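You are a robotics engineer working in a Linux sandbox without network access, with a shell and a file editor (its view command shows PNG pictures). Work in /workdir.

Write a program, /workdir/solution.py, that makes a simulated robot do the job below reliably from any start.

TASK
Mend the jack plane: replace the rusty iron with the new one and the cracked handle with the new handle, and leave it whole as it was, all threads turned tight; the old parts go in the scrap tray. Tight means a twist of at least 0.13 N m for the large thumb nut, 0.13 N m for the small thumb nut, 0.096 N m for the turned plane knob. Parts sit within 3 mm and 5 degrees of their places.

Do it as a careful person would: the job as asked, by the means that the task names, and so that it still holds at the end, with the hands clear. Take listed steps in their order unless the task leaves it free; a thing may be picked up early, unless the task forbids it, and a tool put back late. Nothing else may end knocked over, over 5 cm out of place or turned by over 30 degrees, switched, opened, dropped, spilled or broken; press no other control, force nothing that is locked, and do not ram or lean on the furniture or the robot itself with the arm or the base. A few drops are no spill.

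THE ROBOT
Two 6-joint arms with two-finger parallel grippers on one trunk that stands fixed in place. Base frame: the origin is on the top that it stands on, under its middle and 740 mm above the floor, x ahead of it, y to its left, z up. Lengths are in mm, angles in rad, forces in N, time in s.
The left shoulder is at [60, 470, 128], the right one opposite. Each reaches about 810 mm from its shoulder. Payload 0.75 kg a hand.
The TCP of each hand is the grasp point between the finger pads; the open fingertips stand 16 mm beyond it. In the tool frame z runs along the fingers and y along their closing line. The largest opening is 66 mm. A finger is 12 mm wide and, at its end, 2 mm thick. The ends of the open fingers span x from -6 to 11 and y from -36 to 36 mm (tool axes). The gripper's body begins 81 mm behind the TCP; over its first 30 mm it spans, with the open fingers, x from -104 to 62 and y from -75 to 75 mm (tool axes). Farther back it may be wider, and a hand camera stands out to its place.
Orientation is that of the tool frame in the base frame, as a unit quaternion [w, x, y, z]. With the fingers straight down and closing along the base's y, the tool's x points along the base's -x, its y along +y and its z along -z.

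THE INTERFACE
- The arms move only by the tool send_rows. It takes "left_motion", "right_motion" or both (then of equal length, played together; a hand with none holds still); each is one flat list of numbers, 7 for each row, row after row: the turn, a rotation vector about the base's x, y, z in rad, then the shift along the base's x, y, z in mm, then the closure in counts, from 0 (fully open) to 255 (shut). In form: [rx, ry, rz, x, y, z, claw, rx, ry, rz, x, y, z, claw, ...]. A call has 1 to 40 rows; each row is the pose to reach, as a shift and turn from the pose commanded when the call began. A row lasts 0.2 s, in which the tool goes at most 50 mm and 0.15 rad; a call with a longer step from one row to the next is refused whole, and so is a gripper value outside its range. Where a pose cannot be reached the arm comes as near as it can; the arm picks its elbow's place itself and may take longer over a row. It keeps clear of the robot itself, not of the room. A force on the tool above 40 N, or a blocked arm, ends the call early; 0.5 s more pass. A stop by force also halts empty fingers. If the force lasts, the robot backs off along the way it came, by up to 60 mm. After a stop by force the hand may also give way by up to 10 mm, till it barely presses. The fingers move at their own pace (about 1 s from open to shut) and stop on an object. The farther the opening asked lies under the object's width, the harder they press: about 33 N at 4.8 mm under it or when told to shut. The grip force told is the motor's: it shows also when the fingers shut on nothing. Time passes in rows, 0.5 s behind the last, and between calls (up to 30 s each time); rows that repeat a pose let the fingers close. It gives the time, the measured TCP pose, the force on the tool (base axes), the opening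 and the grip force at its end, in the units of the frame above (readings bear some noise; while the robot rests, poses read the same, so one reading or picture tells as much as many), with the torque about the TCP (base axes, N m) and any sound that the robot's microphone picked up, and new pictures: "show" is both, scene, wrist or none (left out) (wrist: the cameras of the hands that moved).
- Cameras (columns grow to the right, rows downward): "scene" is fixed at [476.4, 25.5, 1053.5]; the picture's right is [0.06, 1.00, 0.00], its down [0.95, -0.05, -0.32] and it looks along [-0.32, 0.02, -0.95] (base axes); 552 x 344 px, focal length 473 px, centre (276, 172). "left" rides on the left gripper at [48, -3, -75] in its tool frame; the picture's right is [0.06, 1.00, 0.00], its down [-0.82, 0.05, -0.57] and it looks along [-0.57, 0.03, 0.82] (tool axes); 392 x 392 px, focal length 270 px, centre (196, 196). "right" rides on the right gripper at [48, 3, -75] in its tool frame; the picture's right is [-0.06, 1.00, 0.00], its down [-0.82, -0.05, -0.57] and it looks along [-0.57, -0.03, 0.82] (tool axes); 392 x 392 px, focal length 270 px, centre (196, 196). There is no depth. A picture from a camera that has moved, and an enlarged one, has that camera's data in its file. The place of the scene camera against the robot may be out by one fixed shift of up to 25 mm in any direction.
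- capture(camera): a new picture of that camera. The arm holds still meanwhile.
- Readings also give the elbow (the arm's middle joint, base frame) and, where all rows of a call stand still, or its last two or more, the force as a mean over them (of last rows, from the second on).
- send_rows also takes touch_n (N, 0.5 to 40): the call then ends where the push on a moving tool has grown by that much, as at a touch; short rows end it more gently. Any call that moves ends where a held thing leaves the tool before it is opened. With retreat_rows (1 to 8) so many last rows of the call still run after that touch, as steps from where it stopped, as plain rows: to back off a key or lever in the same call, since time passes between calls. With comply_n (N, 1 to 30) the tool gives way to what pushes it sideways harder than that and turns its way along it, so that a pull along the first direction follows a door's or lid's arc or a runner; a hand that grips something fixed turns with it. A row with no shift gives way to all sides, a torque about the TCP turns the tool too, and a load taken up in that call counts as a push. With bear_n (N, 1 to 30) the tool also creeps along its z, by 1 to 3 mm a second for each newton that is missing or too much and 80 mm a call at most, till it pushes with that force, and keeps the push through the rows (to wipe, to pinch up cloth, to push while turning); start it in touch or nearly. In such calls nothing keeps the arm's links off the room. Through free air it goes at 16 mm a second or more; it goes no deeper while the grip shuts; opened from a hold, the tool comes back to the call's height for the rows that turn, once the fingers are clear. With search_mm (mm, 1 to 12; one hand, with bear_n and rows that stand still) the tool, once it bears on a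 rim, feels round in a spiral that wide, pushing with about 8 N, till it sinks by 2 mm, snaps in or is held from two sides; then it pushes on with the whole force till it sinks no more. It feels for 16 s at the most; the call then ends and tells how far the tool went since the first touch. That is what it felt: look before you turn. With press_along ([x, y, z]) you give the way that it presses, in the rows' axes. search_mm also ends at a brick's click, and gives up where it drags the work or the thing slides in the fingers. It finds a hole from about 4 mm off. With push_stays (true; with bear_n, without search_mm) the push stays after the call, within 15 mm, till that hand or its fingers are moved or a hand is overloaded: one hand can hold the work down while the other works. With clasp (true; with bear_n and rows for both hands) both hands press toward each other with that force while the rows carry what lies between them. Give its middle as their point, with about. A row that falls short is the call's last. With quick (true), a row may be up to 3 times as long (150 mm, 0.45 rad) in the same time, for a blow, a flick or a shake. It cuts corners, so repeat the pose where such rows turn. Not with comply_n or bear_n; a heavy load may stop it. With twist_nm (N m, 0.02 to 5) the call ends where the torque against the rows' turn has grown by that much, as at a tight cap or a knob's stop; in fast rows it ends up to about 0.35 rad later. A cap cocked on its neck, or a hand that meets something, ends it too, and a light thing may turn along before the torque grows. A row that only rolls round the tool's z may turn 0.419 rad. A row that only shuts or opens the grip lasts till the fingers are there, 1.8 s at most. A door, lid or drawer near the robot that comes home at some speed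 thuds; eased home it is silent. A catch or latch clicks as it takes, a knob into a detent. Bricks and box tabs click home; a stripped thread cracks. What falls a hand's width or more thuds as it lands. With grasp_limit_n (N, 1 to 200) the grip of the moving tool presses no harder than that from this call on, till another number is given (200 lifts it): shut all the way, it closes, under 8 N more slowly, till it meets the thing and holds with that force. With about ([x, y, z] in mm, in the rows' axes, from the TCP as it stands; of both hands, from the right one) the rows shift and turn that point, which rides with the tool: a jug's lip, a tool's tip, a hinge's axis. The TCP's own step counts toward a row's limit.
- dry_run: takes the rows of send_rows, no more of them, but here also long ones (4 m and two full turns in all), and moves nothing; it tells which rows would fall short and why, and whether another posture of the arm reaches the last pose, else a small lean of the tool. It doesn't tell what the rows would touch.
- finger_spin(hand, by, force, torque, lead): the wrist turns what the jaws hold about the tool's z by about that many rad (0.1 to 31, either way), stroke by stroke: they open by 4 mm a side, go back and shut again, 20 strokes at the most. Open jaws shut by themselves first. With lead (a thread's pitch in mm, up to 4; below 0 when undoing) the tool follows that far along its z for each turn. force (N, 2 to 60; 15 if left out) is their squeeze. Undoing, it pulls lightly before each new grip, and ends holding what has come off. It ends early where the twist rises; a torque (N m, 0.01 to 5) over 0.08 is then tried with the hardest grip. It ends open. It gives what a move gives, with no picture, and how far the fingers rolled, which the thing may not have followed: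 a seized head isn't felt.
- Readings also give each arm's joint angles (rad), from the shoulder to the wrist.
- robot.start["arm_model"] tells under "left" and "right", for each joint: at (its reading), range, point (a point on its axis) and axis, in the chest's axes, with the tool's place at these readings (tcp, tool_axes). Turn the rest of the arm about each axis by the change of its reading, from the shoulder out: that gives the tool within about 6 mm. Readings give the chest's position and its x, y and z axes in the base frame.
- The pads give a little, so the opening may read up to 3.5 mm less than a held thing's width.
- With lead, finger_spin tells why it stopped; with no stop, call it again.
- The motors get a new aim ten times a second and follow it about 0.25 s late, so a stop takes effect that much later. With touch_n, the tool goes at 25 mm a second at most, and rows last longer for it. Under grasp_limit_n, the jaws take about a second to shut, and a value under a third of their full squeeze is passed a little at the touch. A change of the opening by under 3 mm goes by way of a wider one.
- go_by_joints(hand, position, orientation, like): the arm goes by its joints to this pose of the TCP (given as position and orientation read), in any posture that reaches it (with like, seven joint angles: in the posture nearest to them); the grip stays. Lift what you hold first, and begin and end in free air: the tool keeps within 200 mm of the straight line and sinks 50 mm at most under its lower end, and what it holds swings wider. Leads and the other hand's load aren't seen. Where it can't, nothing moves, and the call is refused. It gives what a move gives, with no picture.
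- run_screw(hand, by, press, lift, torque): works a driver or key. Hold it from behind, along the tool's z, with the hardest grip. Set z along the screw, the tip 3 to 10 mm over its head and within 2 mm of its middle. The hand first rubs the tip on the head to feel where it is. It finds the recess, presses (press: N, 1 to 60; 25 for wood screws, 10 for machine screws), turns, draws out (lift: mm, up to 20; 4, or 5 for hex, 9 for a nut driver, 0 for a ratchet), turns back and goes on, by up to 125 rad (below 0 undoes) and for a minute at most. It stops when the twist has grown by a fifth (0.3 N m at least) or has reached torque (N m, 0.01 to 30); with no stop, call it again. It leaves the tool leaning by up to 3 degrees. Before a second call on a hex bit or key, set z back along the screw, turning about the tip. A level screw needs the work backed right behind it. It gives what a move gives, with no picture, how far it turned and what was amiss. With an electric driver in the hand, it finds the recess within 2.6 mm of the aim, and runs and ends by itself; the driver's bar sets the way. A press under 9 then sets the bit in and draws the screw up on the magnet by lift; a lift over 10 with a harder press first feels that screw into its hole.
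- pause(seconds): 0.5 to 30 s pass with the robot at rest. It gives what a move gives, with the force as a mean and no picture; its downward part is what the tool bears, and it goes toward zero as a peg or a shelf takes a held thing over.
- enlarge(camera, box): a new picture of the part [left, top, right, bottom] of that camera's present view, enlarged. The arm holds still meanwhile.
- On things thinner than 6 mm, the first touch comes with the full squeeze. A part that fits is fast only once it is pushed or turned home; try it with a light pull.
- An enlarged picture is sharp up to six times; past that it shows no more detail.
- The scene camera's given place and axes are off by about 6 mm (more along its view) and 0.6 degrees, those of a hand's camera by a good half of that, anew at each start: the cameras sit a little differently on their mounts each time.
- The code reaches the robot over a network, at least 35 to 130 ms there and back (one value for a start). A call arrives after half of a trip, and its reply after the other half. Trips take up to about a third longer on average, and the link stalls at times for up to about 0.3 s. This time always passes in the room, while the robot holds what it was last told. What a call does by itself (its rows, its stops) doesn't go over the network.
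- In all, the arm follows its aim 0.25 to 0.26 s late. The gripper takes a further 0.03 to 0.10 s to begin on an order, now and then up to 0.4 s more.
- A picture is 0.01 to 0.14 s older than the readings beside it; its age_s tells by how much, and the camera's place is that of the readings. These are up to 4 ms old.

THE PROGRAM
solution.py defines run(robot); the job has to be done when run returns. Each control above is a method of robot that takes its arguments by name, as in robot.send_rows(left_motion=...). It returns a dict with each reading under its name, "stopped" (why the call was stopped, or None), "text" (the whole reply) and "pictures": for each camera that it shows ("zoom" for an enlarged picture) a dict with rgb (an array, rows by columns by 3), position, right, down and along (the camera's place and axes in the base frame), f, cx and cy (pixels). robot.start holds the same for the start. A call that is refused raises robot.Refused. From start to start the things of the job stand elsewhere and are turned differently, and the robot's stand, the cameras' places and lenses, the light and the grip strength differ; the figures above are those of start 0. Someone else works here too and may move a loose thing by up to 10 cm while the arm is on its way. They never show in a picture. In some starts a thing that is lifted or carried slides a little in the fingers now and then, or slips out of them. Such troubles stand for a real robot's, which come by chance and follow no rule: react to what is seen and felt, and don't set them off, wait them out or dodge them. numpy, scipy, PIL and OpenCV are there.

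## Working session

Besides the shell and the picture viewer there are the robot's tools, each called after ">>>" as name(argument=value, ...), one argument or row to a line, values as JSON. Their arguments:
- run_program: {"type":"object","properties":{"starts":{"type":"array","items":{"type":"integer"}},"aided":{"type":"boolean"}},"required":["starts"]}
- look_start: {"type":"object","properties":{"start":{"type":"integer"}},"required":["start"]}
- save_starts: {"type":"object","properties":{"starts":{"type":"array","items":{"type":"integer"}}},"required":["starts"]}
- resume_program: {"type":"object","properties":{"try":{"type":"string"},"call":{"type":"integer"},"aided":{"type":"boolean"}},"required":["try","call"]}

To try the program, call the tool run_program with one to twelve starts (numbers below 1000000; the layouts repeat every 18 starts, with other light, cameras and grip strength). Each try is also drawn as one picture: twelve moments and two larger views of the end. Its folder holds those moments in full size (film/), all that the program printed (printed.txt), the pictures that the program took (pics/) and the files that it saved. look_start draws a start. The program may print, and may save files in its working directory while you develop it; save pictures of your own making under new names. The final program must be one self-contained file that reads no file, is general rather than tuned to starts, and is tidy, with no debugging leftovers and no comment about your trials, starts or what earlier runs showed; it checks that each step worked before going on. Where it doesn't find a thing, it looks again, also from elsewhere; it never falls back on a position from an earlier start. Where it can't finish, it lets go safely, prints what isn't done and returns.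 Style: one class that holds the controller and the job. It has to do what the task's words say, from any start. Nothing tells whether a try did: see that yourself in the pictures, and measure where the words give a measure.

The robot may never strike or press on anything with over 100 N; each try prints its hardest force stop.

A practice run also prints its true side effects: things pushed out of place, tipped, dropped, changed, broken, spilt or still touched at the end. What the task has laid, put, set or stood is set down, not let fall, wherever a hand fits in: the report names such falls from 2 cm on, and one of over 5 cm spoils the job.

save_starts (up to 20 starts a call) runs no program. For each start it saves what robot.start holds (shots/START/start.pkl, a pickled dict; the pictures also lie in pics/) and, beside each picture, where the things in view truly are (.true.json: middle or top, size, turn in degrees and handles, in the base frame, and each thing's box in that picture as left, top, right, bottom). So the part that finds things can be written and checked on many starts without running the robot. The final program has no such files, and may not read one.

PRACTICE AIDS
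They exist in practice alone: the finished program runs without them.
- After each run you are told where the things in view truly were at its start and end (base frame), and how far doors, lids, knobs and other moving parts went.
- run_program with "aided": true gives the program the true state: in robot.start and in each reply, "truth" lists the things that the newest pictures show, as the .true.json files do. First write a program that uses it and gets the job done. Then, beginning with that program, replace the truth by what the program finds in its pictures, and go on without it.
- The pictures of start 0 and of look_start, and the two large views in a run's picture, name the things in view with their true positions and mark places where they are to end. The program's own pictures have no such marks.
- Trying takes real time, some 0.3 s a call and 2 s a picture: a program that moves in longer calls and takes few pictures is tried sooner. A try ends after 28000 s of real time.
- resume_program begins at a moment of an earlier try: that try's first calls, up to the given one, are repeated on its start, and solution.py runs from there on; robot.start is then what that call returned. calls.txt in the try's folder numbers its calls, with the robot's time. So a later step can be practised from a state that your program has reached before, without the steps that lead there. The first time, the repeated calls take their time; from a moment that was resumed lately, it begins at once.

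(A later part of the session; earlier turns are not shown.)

View /tmp/m.png

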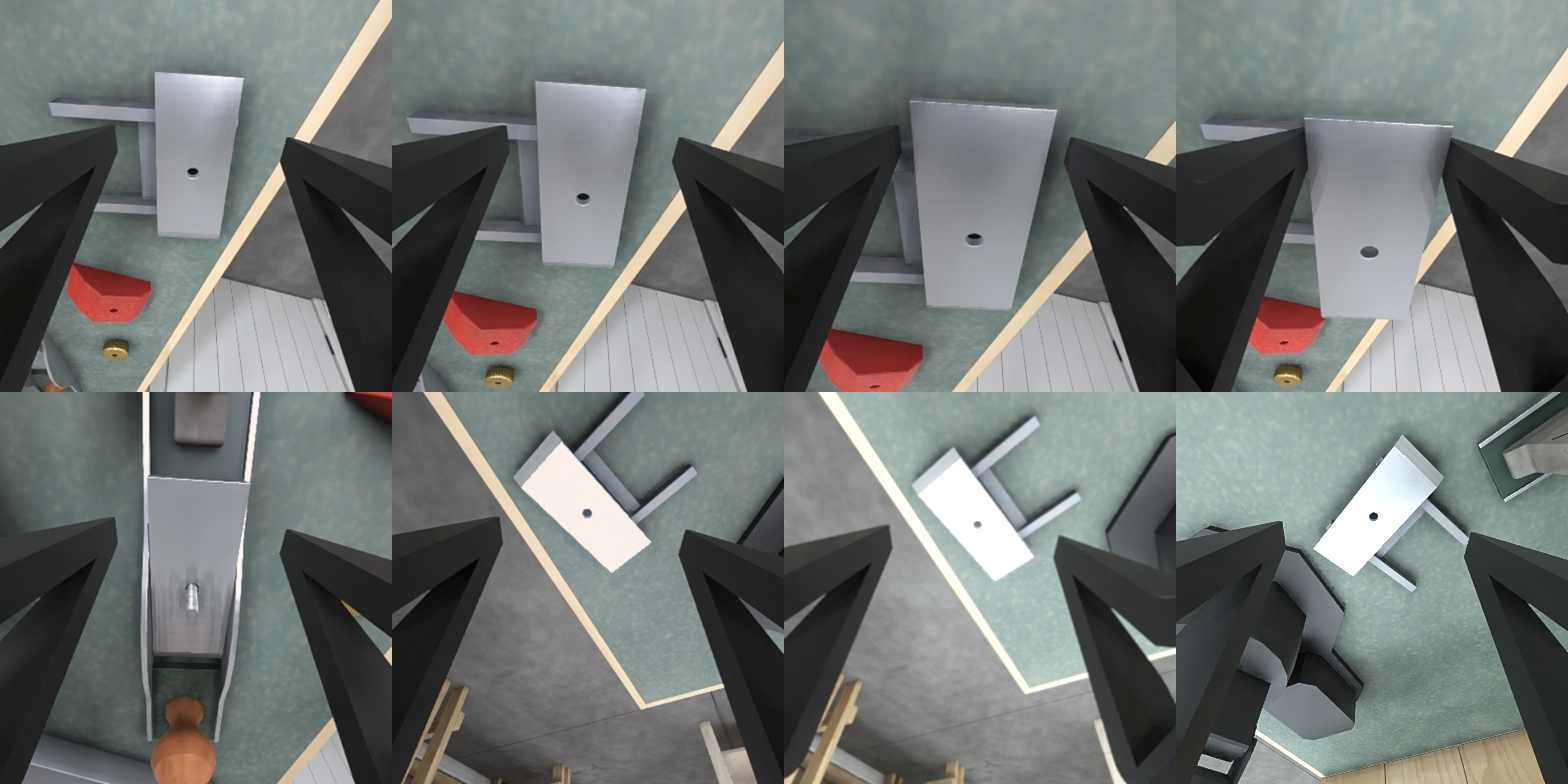

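```bash
cd /workdir && wc -l src/*.py && cat src/0_head.py src/a_geom.py
```

```text
    15 src/0_head.py
   272 src/a_geom.py
   208 src/b_parts.py
    20 src/c_find.py
   278 src/d_job.py
   397 src/e_work.py
    51 src/x_dbg.py
    30 src/x_exp1.py
    40 src/x_exp2.py
    31 src/x_exp3.py
    62 src/x_exp4.py
    20 src/x_exp5.py
    34 src/x_exp6.py
     1 src/x_state.py
  1459 total
"""Mends the jack plane: new iron, new handle, all threads tight, the old parts in the scrap tray."""
from itertools import accumulate, product

import cv2
import numpy as np
from numpy.linalg import inv, norm
from scipy.spatial import Delaunay, cKDTree
from scipy.spatial.transform import Rotation

PLAIN, RED, WOOD, BRASS, GREY, RUST, STEEL, HOLE, MAT, DARK = range(10)
EDGE_SLACK = 2.5
FINGERTIP, PAD_MIDDLE = 16.0, 3.4
HANDS = ("left", "right")


# --------------------------------------------------------------------------- poses
def pose(shift=(0, 0, 0), yaw=0.0, pitch=0.0, roll=0.0):
    """A 4 x 4 pose from a shift (mm) and turns about z, y and x (degrees)."""
    out = np.eye(4)
    out[:3, :3] = Rotation.from_euler("ZYX", [yaw, pitch, roll], degrees=True).as_matrix()
    out[:3, 3] = shift
    return out


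def nudge(step):
    """The pose for a rotation vector followed by a shift (six numbers)."""
    out = np.eye(4)
    out[:3, :3] = Rotation.from_rotvec(step[:3]).as_matrix()
    out[:3, 3] = step[3:]
    return out


def turn_of(matrix):
    return Rotation.from_matrix(matrix[:3, :3]).as_rotvec()


def step_of(matrix):
    return np.r_[turn_of(matrix), matrix[:3, 3]]


def moved(matrix, points):
    return np.asarray(points, float) @ matrix[:3, :3].T + matrix[:3, 3]


def unit(vectors):
    vectors = np.asarray(vectors, float)
    return vectors / (norm(vectors, axis=-1, keepdims=True) + 1e-12)


def heading(matrix):
    return np.degrees(np.arctan2(matrix[1, 0], matrix[0, 0]))


# --------------------------------------------------------------------------- meshes
def loft(rings, tone, crease=32.0):
    """A solid through rings of equally many points: its edges, their faces' normals, its triangles."""
    rings = np.asarray(rings, float)
    ahead = np.roll(rings, -1, axis=1)
    sides = unit(np.cross(ahead[1:] - rings[:-1], rings[1:] - ahead[:-1]))
    ends = unit(np.cross(rings, ahead).sum(axis=1))
    count = rings.shape[1]
    faces = np.concatenate([np.tile(-ends[0], (1, count, 1)), sides, np.tile(ends[-1], (1, count, 1))])
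    if ends[0] @ (rings[-1].mean(axis=0) - rings[0].mean(axis=0)) < 0:
        faces = -faces
    triangles = [np.stack([rings[:-1], ahead[:-1], ahead[1:]], axis=2).reshape(-1, 3, 3),
                 np.stack([rings[:-1], ahead[1:], rings[1:]], axis=2).reshape(-1, 3, 3)]
    facing = [faces[1:-1].reshape(-1, 3)] * 2
    for ring, face in ((rings[0], faces[0, 0]), (rings[-1], faces[-1, 0])):
        flat = np.delete(ring, np.argmax(abs(face)), axis=1).astype(np.float32)
        inner = [t for t in Delaunay(flat, qhull_options="QJ").simplices
                 if cv2.pointPolygonTest(flat, tuple(map(float, flat[t].mean(axis=0))), False) > 0]
        triangles.append(ring[np.array(inner)])
        facing.append(np.tile(face, (len(inner), 1)))

    def both(round_it, along_it):
        return np.concatenate([round_it.reshape(-1, 3), along_it.reshape(-1, 3)])

    one, two = both(faces[:-1], np.roll(faces[1:-1], 1, axis=1)), both(faces[1:], faces[1:-1])
    return {"a": both(rings, rings[:-1]), "b": both(ahead, rings[1:]), "one": one, "two": two,
            "sharp": (one * two).sum(axis=1) < np.cos(np.radians(crease)), "tone": np.full(len(one), tone),
            "triangles": np.concatenate(triangles), "facing": np.concatenate(facing),
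            "paint": np.full(sum(map(len, triangles)), tone)}


def prism(profile, left, right, tone, fillet=0.0):
    """An (x, z) profile drawn out along y, its edges rounded by the fillet."""
    profile = np.asarray(profile, float)
    if not fillet:
        return loft([np.insert(profile, 1, y, axis=1) for y in (left, right)], tone)
    before, after = unit(profile - np.roll(profile, 1, axis=0)), unit(np.roll(profile, -1, axis=0) - profile)
    profile = np.stack([profile - fillet * before, profile + fillet * (after - before) / 4,
                        profile + fillet * after], axis=1).reshape(-1, 2)
    inward = unit(np.roll(profile, -1, axis=0) - np.roll(profile, 1, axis=0)) @ [[0, 1], [-1, 0]]
    inward *= np.sign(cv2.contourArea(profile.astype(np.float32), True))
    steps = ((0.8, left), (0.25, left + 0.3 * fillet), (0, left + fillet),
             (0, right - fillet), (0.25, right - 0.3 * fillet), (0.8, right))
    return loft([np.insert(profile + inset * fillet * inward, 1, y, axis=1) for inset, y in steps], tone, 179)


def block(x, y, z, tone):
    return prism([(x[0], z[0]), (x[1], z[0]), (x[1], z[1]), (x[0], z[1])], y[0], y[1], tone)


def circle(radius, z, count=24):
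    angles = np.arange(count) * 2 * np.pi / count
    radius = radius * 2 / (1 + np.cos(np.pi / count))
    return np.stack([radius * np.cos(angles), radius * np.sin(angles), np.full(count, z)], axis=1)


def lathe(profile, tone, count=24, crease=60.0):
    """A (radius, z) profile turned about z."""
    return loft([circle(radius, z, count) for radius, z in profile], tone, crease)


def mark(points, normal, tone):
    """A closed line drawn on a face."""
    points = np.asarray(points, float)
    normals = np.tile(np.asarray(normal, float), (len(points), 1))
    return {"a": points, "b": np.roll(points, -1, axis=0), "one": normals, "two": normals,
            "sharp": np.ones(len(points), bool), "tone": np.full(len(points), tone),
            "triangles": np.zeros((0, 3, 3)), "facing": np.zeros((0, 3)), "paint": np.zeros(0, int)}


def placed(mesh, matrix):
    out = dict(mesh)
    for key in ("a", "b", "triangles"):
        out[key] = moved(matrix, mesh[key])
    for key in ("one", "two", "facing"):
        out[key] = mesh[key] @ matrix[:3, :3].T
    return out


def joined(*meshes):
    return {key: np.concatenate([mesh[key] for mesh in meshes]) for key in meshes[0]}


def skin(mesh, spacing):
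    """Points strewn over the mesh about so far apart, with their normals and tones."""
    first, second, third = mesh["triangles"].transpose(1, 0, 2)
    areas = np.cumsum(norm(np.cross(second - first, third - first), axis=1) / 2)
    which = np.searchsorted(areas, np.arange(0.5, areas[-1] / spacing ** 2) * spacing ** 2 % areas[-1])
    shares = np.arange(len(which))[:, None] * [0.754878, 0.569840] % 1
    shares = np.where(shares.sum(axis=1, keepdims=True) > 1, 1 - shares, shares)
    points = first[which] + shares[:, :1] * (second - first)[which] + shares[:, 1:] * (third - first)[which]
    return {"points": points, "facing": mesh["facing"][which], "paint": mesh["paint"][which]}


# --------------------------------------------------------------------------- pictures
def camera_pose(picture):
    out = np.eye(4)
    axes = np.array([picture["right"], picture["down"], picture["along"]], float).T
    out[:3, :3] = Rotation.from_matrix(axes).as_matrix()
    out[:3, 3] = picture["position"]
    return out


def pixels(picture, points):
    """Columns and rows of points given in the camera's frame."""
    depth = np.maximum(points[..., 2:], 1.0)
    return points[..., :2] / depth * picture["f"] + [picture["cx"] - 0.5, picture["cy"] - 0.5]


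def within(picture, places, margin=2):
    rows, columns = picture["rgb"].shape[:2]
    return ((places >= margin) & (places <= [columns - 1 - margin, rows - 1 - margin])).all(axis=-1)


def sampled(image, places):
    flat = places.reshape(len(places), -1, 2).astype(np.float32)
    values = cv2.remap(image, flat, None, cv2.INTER_LINEAR, borderMode=cv2.BORDER_REPLICATE)
    return values.reshape(places.shape[:-1] + image.shape[2:])


def hidden(points, mesh, slack=0.4):
    """Which points lie behind the mesh; both are given in the camera's frame."""
    corners = mesh["triangles"][(mesh["facing"] * mesh["triangles"][:, 0]).sum(axis=1) < 0]
    corners = corners[abs(np.linalg.det(corners)) > 1e-3]
    if not len(corners) or not len(points):
        return np.zeros(len(points), bool)
    weights = np.linalg.inv(corners).astype(np.float32)
    a, b, c = (points.astype(np.float32) @ weights[:, :, k].T for k in range(3))
    behind = a + b + c > 1 + slack / np.maximum(points[:, 2:], 1)
    return ((a >= 0) & (b >= 0) & (c >= 0) & behind).any(axis=1)


def outline(picture, mesh, view, cover=None, spacing=4.0, most=900):
    """Points on the edges of the mesh that the picture shows, with the edges' numbers and normals in it."""
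    seen = placed(mesh, view)
    one, two = (seen["one"] * seen["a"]).sum(axis=1) < 0, (seen["two"] * seen["a"]).sum(axis=1) < 0
    edges = np.flatnonzero((one != two) | (mesh["sharp"] & one))
    a, b = seen["a"][edges], seen["b"][edges]
    depth = np.maximum((a[:, 2] + b[:, 2]) / 2, 60)
    lengths = norm(np.cross(b - a, unit(a + b)), axis=1) * picture["f"] / depth
    ends = np.cumsum(lengths)
    along = np.arange(spacing / 2, ends[-1], spacing)
    which = np.searchsorted(ends, along)
    share = 1 - (ends[which] - along) / lengths[which]
    points = a[which] + share[:, None] * (b - a)[which]
    keep = np.flatnonzero((points[:, 2] > 20) & within(picture, pixels(picture, points)))
    keep = keep[::1 + len(keep) // (2 * most)]
    keep = keep[~hidden(points[keep], seen if cover is None else joined(seen, cover))]
    which, share, points = which[keep], share[keep], points[keep]
    places = pixels(picture, points)
    normals = unit(pixels(picture, points + 0.1 * unit(b - a)[which]) - places) @ [[0, 1], [-1, 0]]
    outward = pixels(picture, points + 0.1 * unit(seen["one"] + seen["two"])[edges[which]]) - places
    normals *= np.where((normals * outward).sum(axis=1) < 0, -1, 1)[:, None]
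    return {"points": points, "places": places, "normals": normals, "edges": edges[which], "share": share,
            "rim": (one != two)[edges[which]]}


def edge_peaks(picture, line, reach):
    """Colour steps across an outline within so many pixels: their offsets and weights."""
    if "soft" not in picture:
        picture["soft"] = cv2.GaussianBlur(np.sqrt(picture["rgb"].astype(np.float32) * 255), (0, 0), 0.7)
    offsets = np.arange(-np.ceil(reach) - 2, np.ceil(reach) + 3)
    across = line["places"][:, None] + offsets[None, :, None] * line["normals"][:, None]
    aside = (line["normals"] @ [[0, 1], [-1, 0]])[:, None] * 1.5
    colours = sum(sampled(picture["soft"], across + k * aside) for k in (-1, 0, 1)) / 3
    slope = norm(colours[:, 2:] - colours[:, :-2], axis=2) / 2
    low, middle, high = slope[:, :-2], slope[:, 1:-1], slope[:, 2:]
    peak = (middle >= low) & (middle > high) & within(picture, across[:, 2:-2], 1)
    place = offsets[2:-2] + 0.5 * (low - high) / np.minimum(low - 2 * middle + high, -1e-3) * peak
    return place, peak * np.clip((middle - 2.5) / 9, 0, 1) * (0.6 + 0.4 * middle / (middle.max(axis=1)[:, None] + 1e-6))


def edge_slopes(picture, line, view):
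    """How far each outline point moves along its normal for a small step of the mesh in its own frame."""
    points, normals = line["points"], line["normals"]
    pull = np.c_[normals, -(normals * points[:, :2]).sum(axis=1) / points[:, 2]] * picture["f"] / points[:, 2:]
    pull = pull @ view[:3, :3]
    return np.c_[np.cross(moved(inv(view), points), pull), pull]


def fit_edges(pictures, mesh, view, spread, cover=None, reaches=(8, 4, 2), centre=None):
    """Lays the mesh on the edges in pictures taken from one place.

    view is the mesh's pose in the camera's frame, spread the covariance of its step from centre and
    reaches the search widths in pixels of the first picture. Gives the view, the share of outline that
    found an edge and the view's covariance."""
    centre = view if centre is None else centre
    prior, share, stiffness = inv(spread), 0.0, inv(spread)
    for reach in reaches:
        sets = []
        for picture in pictures:
            line = outline(picture, mesh, view, cover)
            zoom = picture["f"] / pictures[0]["f"]
            if len(line["points"]) > 5:
                sets.append((edge_slopes(picture, line, view), *edge_peaks(picture, line, reach * zoom), zoom))
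        if not sets:
            return view, 0.0, spread
        start, step = step_of(inv(centre) @ view), np.zeros(6)
        for width in np.geomspace(reach / 2, reach / 4, 6):
            stiffness, push, found = prior.copy(), -prior @ (start + step), []
            for slopes, offsets, weights, zoom in sets:
                sigma = max(width * zoom, 0.7)
                misses = offsets - (slopes @ step)[:, None]
                likely = weights * np.exp(-0.5 * (misses / sigma) ** 2)
                total = likely.sum(axis=1)
                trust = total / (total + 0.15)
                scale = trust / (EDGE_SLACK * sigma) ** 2
                stiffness += slopes.T @ (slopes * scale[:, None])
                push += slopes.T @ (scale * (likely * misses).sum(axis=1) / (total + 1e-9))
                found.append(total > 0.15)
            step += np.linalg.solve(stiffness, push)
            share = np.concatenate(found).mean()
        view = view @ nudge(step)
    return view, share, inv(stiffness)


def camera_spread(view, degrees, mm):
    """The covariance of a mesh's step, for a camera that is unsure by so much about its own axes."""
    slopes = np.transpose([step_of(inv(view) @ nudge(step) @ view) for step in np.eye(6) * 1e-4]) / 1e-4
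    return slopes @ np.diag(np.r_[np.radians(degrees) * np.ones(3), mm * np.ones(3)] ** 2) @ slopes.T


def best_fit(picture, mesh, centre, spread, cover=None, starts=1):
    """The best of so many fits that begin round the centre, each searching as widely as the spread asks."""
    line = outline(picture, mesh, centre, cover)
    if len(line["points"]) < 20:
        return centre, 0.0, spread
    slopes = edge_slopes(picture, line, centre)
    doubt = np.sqrt(np.percentile(((slopes @ spread) * slopes).sum(axis=1), 80))
    reaches = [reach for reach in (16, 8) if reach < 4 * doubt] + [4, 2]
    steps = np.random.default_rng(0).multivariate_normal(np.zeros(6), spread, starts)
    steps[0] = 0
    return max((fit_edges([picture], mesh, centre @ nudge(step), spread, cover, reaches, centre) for step in steps),
               key=lambda fit: fit[1])
```

```bash
cd /workdir && cat src/b_parts.py src/c_find.py
```

```text
# --------------------------------------------------------------------------- the things (mm)
UP = (0, 0, 1)
STUD, ROD, KNOB, RAMP = -16.3, 97.7, -120.3, 12.0


def body_mesh():
    """The bare plane: its origin is the middle of the sole, and x runs from the toe to the heel."""
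    wall = [(-150, 0), (150, 0), (150, 7.6), (13.3, 10.3), (-14.6, 21.1), (-41.1, 26.3), (-60.2, 26.3),
            (-80.6, 22.1), (-105.4, 10.1), (-150, 7.1)]
    return joined(prism(wall, 24.6, 28, STEEL), prism(wall, -28, -24.6, STEEL),
                  block((-150, 150), (-24.6, 24.6), (0, 5.6), PLAIN),
                  prism([(-51, 5.6), (20.3, 5.6), (20.3, 21.3), (-51, 6.2)], -24.5, 24.5, PLAIN),
                  placed(lathe([(3, 12), (3, 50.3), (1.9, 52)], PLAIN, 12, 50), pose((STUD, 0, 0))),
                  placed(lathe([(3, 6), (3, 106.3), (1.9, 108)], PLAIN, 12, 50), pose((ROD, 0, 0))))


def knob_mesh():
    return lathe([(14, 0), (13.9, 3), (10.1, 10), (9.3, 14), (11, 20), (18.7, 32), (20.15, 38), (17.5, 46),
                  (10.7, 50), (5, 51)], WOOD, 32)


def iron_mesh(tone):
    blade = prism([(-60, -2), (60, -2), (60, 2), (-51, 2), (-60, -1.7)], -23.7, 23.7, tone)
    return joined(blade, mark(circle(4, 2.05), UP, HOLE), mark([(-51, -23.7, 2.02), (-51, 23.7, 2.02)], UP, PLAIN))


def cap_mesh():
    mesh = prism([(-42.7, -9.6), (29.7, 6.5), (30.1, 16.8), (17.9, 24.2), (-14.5, 24.4), (-29.9, 11.3),
                  (-42.8, -6.3)], -21.85, 21.85, RED)
    mesh["sharp"][:] = True
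    return joined(mesh, mark(circle(4, 24.5), UP, HOLE))


def nut_mesh(radius, collar):
    return joined(lathe([(collar, 0), (collar, 4.2)], BRASS),
                  lathe([(radius, 4.2), (radius, 12.6), (radius - 0.7, 13.5)], BRASS),
                  mark(circle(3.1, 13.55), UP, HOLE))


def handle_mesh(tone):
    profile = [(-39.4, 0), (39, 0), (40.1, 8), (28.5, 15.8), (14.5, 71.4), (15.8, 79.6), (28.1, 87.2), (29.1, 93.4),
               (-17.2, 94.1), (-23.2, 85.8), (-21.9, 68.4), (-11.7, 25.7), (-19.5, 15.1), (-39, 11.6)]
    return joined(prism(profile, -11.9, 11.9, tone, 1.1), mark(circle(4, 94), UP, HOLE))


def rest_mesh():
    """The rest, in the frame of the iron that lies on it."""
    return joined(block((-39, -31), (-25, 85), (-14, -2), GREY), block((31, 39), (-25, 85), (-14, -2), GREY))


def tray_mesh():
    walls = [block((-85, 85), (y - 1.5, y + 1.5), (4, 28), GREY) for y in (-108.5, 108.5)]
    walls += [block((x - 1.5, x + 1.5), (-107, 107), (4, 28), GREY) for x in (-83.5, 83.5)]
    return joined(block((-85, 85), (-110, 110), (0, 4), GREY), *walls)


def stand_mesh():
    """The robot's trunk, with the margin that its controller keeps, and the feet of its arms."""
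    trunk = loft([circle(radius, z) + (x, 0, 0) for radius, x, z in
                  ((46, 0, 0), (46, 0, 45), (40, 0, 46), (40, 0, 100), (26, -4, 101), (26, -105, 500))], DARK)
    foot = lathe([(105, 0), (105, 22), (65, 23), (65, 90), (50, 170)], DARK)
    return joined(trunk, placed(foot, pose((60, 470, 0))), placed(foot, pose((60, -470, 0))))


def finger_mesh(opening):
    sections = ((15.2, 8.4, -1.5, 0, 1.8), (0, 11.4, -6.9, 1.44, 8.6), (-30, 17.4, -17.8, 4.4, 21.8),
                (-50, 21, -25, 6.4, 31))
    return joined(*[loft([[(x, side * (opening / 2 + y), z) for x, y in ((near, inner), (far, inner), (far, outer),
                                                                          (near, outer))]
                          for z, near, far, inner, outer in sections], DARK, 179) for side in (1, -1)])


def gripping(shift, yaw=0.0, lean=0.0):
    """The tool's pose with its fingertips at a point: straight down, then leant about the closing line."""
    return pose(shift, yaw, lean) @ np.diag([-1.0, 1, -1, 1]) @ pose((0, 0, -FINGERTIP))


def grips_across(shift, leans):
    """Grips that close along the part's y, with the camera on either side, and what speaks against each."""
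    return [(gripping(shift, yaw, lean if yaw == 0 else -lean) @ pose((-PAD_MIDDLE, 0, 0)), cost)
            for lean, cost in leans for yaw in (0, 180)]


def grips_round(height):
    return [(gripping((0, 0, height), yaw), 0.0) for yaw in range(0, 360, 20)]


IRON_SEAT = pose((STUD - 0.4, 0, 15.5), 0, -RAMP)
NUT = {"lying": pose(), "weight": 0.4, "grips": grips_round(2.5), "torque": 0.2}
IRON = {"seat": IRON_SEAT, "lying": pose((0, 0, 2)), "width": 47.4, "entry": 39.5, "weight": 1.74}
HANDLE = {"seat": pose((ROD, 0, 6)), "lying": pose(), "width": 23.8, "entry": 102, "weight": 0.7,
          "grips": grips_across((0, 0, 66), ((0, 0), (20, 0.6), (-20, 0.6)))}
PARTS = {
    "large nut": {**NUT, "mesh": nut_mesh(14.8, 9.2), "seat": pose((STUD, 0, 43)), "width": 29.6, "entry": 9},
    "small nut": {**NUT, "mesh": nut_mesh(11, 8.2), "seat": pose((ROD, 0, 100)), "width": 22, "entry": 8},
    "knob": {"mesh": knob_mesh(), "seat": pose((KNOB, 0, 6)), "width": 40, "grips": grips_round(32), "torque": 0.16},
    "cap": {"mesh": cap_mesh(), "seat": pose((STUD, 0, 17.8)), "lying": pose((0, 0, 0.1), 0, 12.5), "width": 43.7,
            "entry": 35.5, "weight": 3.0, "grips": grips_across((-2, 0, 11), ((0, 0),))},
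    "rusty iron": {**IRON, "mesh": iron_mesh(RUST), "grips": grips_across((47.5, 0, -6), ((0, 0), (-12, 0.3)))},
    "new iron": {**IRON, "mesh": iron_mesh(STEEL), "grips": grips_across((47.5, 0, -6), ((0, 0), (-12, 0.3)))},
    "cracked handle": {**HANDLE, "mesh": handle_mesh(GREY)},
    "new handle": {**HANDLE, "mesh": handle_mesh(WOOD)},
}
MESHES = {"plane": body_mesh(), "tray": tray_mesh(), "rest": rest_mesh(), "stand": stand_mesh(),
          **{name: part["mesh"] for name, part in PARTS.items()}}
SKINS = {name: skin(mesh, 12.0 if name == "stand" else 4.0) for name, mesh in MESHES.items()}
FOOTPRINTS = {name: SKINS[name]["points"][::len(SKINS[name]["points"]) // 60] for name in PARTS}


def landing(name, target, grip):
    """The tool's pose for setting a part down at the target, raised where the fingertips would touch first."""
    tips = moved(target @ grip, [(x, y, FINGERTIP) for x in (-2, 8) for y in (-30, 30)])[:, 2].min()
    return pose((0, 0, max(moved(target, MESHES[name]["a"])[:, 2].min() + 2 - tips, 0))) @ target @ grip


# --------------------------------------------------------------------------- the arms
STIFFNESS = 1000 * np.array([43, 265, 227, 10, 37, 10.4])
HAND_BOXES = (((-28, -76, -118), (28, 76, -81)), ((-104, -27, -160), (0, 27, -93)), ((0, -16, -105), (63, 16, -69)),
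              ((-45, -45, -250), (45, 45, -100)))
HAND_CORNERS = np.array([corner for box in HAND_BOXES for corner in product(*zip(*box))] + [(0, 0, FINGERTIP)])


def chain_of(model, chest):
    """The six turning joints of an arm, in the base frame."""
    used = [k for k, axis in enumerate(model["axis"]) if norm(axis) > 0.5]
    axes = unit(np.array(model["axis"])[used])
    tool = pose(np.add(model["tcp"], chest))
    tool[:3, :3] = Rotation.from_matrix(np.transpose(model["tool_axes"])).as_matrix()
    return {"used": used, "at": np.array(model["at"])[used], "range": np.array(model["range"])[used], "tool": tool,
            "points": np.array(model["point"])[used] + chest, "axes": axes,
            "cross": np.cross(np.eye(3), axes[:, None])}


def forward(chain, joints):
    """The tool's pose, and how it turns and shifts with each joint."""
    angles = (joints - chain["at"])[:, None, None]
    turns = np.eye(3) + np.sin(angles) * chain["cross"] + (1 - np.cos(angles)) * (chain["cross"] @ chain["cross"])
    links = np.tile(np.eye(4), (6, 1, 1))
    links[:, :3, :3], links[:, :3, 3] = turns, chain["points"] - np.einsum("kij,kj->ki", turns, chain["points"])
    frames = np.array(list(accumulate(links, np.matmul)))
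    tool = frames[-1] @ chain["tool"]
    axes = np.einsum("kij,kj->ki", frames[:, :3, :3], chain["axes"])
    points = np.einsum("kij,kj->ki", frames[:, :3, :3], chain["points"]) + frames[:, :3, 3]
    return tool, np.c_[axes, np.cross(axes, tool[:3, 3] - points)].T


def bent(chain, joints, errors):
    """The tool's true pose, given the errors: joint offsets, sag, the tool's seat and the shoulder's place."""
    slopes = forward(chain, joints)[1]
    tool = forward(chain, joints + errors[:6] + errors[6:12] * slopes[5] / 400)[0] @ nudge(errors[12:18])
    tool[:3, 3] += errors[18:]
    return tool, slopes


def gap(start, end):
    """The turn and the shift, in base axes, that lead from one pose to another."""
    return np.r_[turn_of(end[:3, :3] @ start[:3, :3].T), end[:3, 3] - start[:3, 3]]


def backward(chain, goal, errors, near=None):
    """The joint angles that bring the tool to the goal, or None."""
    out = goal[:3, 3] - 200 * goal[:3, 2] - chain["points"][1]
    if not 150 < norm(out) < 596:
        return None
    if near is None:
        joints = np.array([-np.arctan2(out[1], out[0]), 0.2, 1.5, 0, 1.4, 0])
        joints[5] = -np.radians(heading(inv(forward(chain, joints)[0]) @ goal))
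    else:
        joints = np.array(near)
    for _ in range(25):
        tool, slopes = bent(chain, joints, errors)
        step = np.linalg.solve(slopes, gap(tool, goal))
        joints += step / max(1, abs(step).max() / 0.6)
        if abs(step).max() < 1e-4:
            joints[5] = (joints[5] + np.pi) % (2 * np.pi) - np.pi
            inside = (joints > chain["range"][:, 0] + 0.03) & (joints < chain["range"][:, 1] - 0.03)
            return joints if inside.all() and joints[4] > 0.3 else None
    return None


def friction(chain, joints):
    """How far the aim must lead each joint to move it down (first row) or up (second row)."""
    reach = abs(forward(chain, joints)[1][5, 1])
    return np.array([[-3.5, -5 - 0.078 * reach, -11.5, -1.5, -2.2, -3], [3, -5, 0, 1.5, 2.2, 3]]) / 1000


def quietest_step(slopes, miss):
    """The step of some of the joints that leaves the least miss, given that each moved joint scatters."""
    steps = [np.linalg.lstsq(slopes * chosen, miss, rcond=None)[0] * chosen
             for chosen in np.array(list(product((0, 1), repeat=6)))[1:]]
    scatter = (0.0016 * norm(slopes, axis=0)) ** 2
    return min(steps, key=lambda step: norm(slopes @ step - miss) ** 2 + scatter @ (step != 0))


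def hand_gaps(points, opening):
    """The least distance of points, given in the tool's frame, from the fingers and from the rest of the hand."""
    x, y, z = points[:, 0], abs(points[:, 1]), points[:, 2]
    back = FINGERTIP - z
    fingers = np.max([-back, -81 - z, opening / 2 - y, 0.92 * (y - opening / 2 - 2.5 - 0.42 * back),
                      x - 9 - 0.19 * back, 0.94 * (-x - 3 - 0.34 * back)], axis=0)
    return fingers.min(initial=99), min(box_gap(points, low, high) for low, high in HAND_BOXES)


def box_gap(points, low, high):
    beyond = np.maximum(np.subtract(low, points), np.subtract(points, high))
    return (norm(np.maximum(beyond, 0), axis=1) + np.minimum(beyond.max(axis=1), 0)).min(initial=99)


# --------------------------------------------------------------------------- finding things
def fit_mount(shots, mount):
    """The camera's pose on the tool that best explains pictures of the fingers at known openings."""
    sets, centre, best = [], inv(mount), (mount, 0.0)
    for picture, opening in shots:
        mesh = finger_mesh(opening)
        tips = np.minimum(mesh["a"][:, 2], mesh["b"][:, 2]) > -31
        mesh.update({key: mesh[key][tips] for key in ("a", "b", "one", "two", "sharp", "tone")})
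        sets.append((dict(picture, rgb=picture["rgb"][:round(picture["cy"] + 0.24 * picture["f"])]), mesh))
    for shift in product((0, -3, 3), (0, -3, 3), (0, -6, 6)):
        view, spread, shares = pose(shift) @ centre, camera_spread(centre, 0.35, (2.5, 2.5, 5)), []
        for picture, mesh in sets:
            view, share, spread = fit_edges([picture], mesh, view, spread, None, (8, 4, 2), None if shares else centre)
            shares.append(share)
        best = max(best, (inv(view), np.mean(shares)), key=lambda fit: fit[1])
        if best[1] > 0.97:
            break
    return best
```

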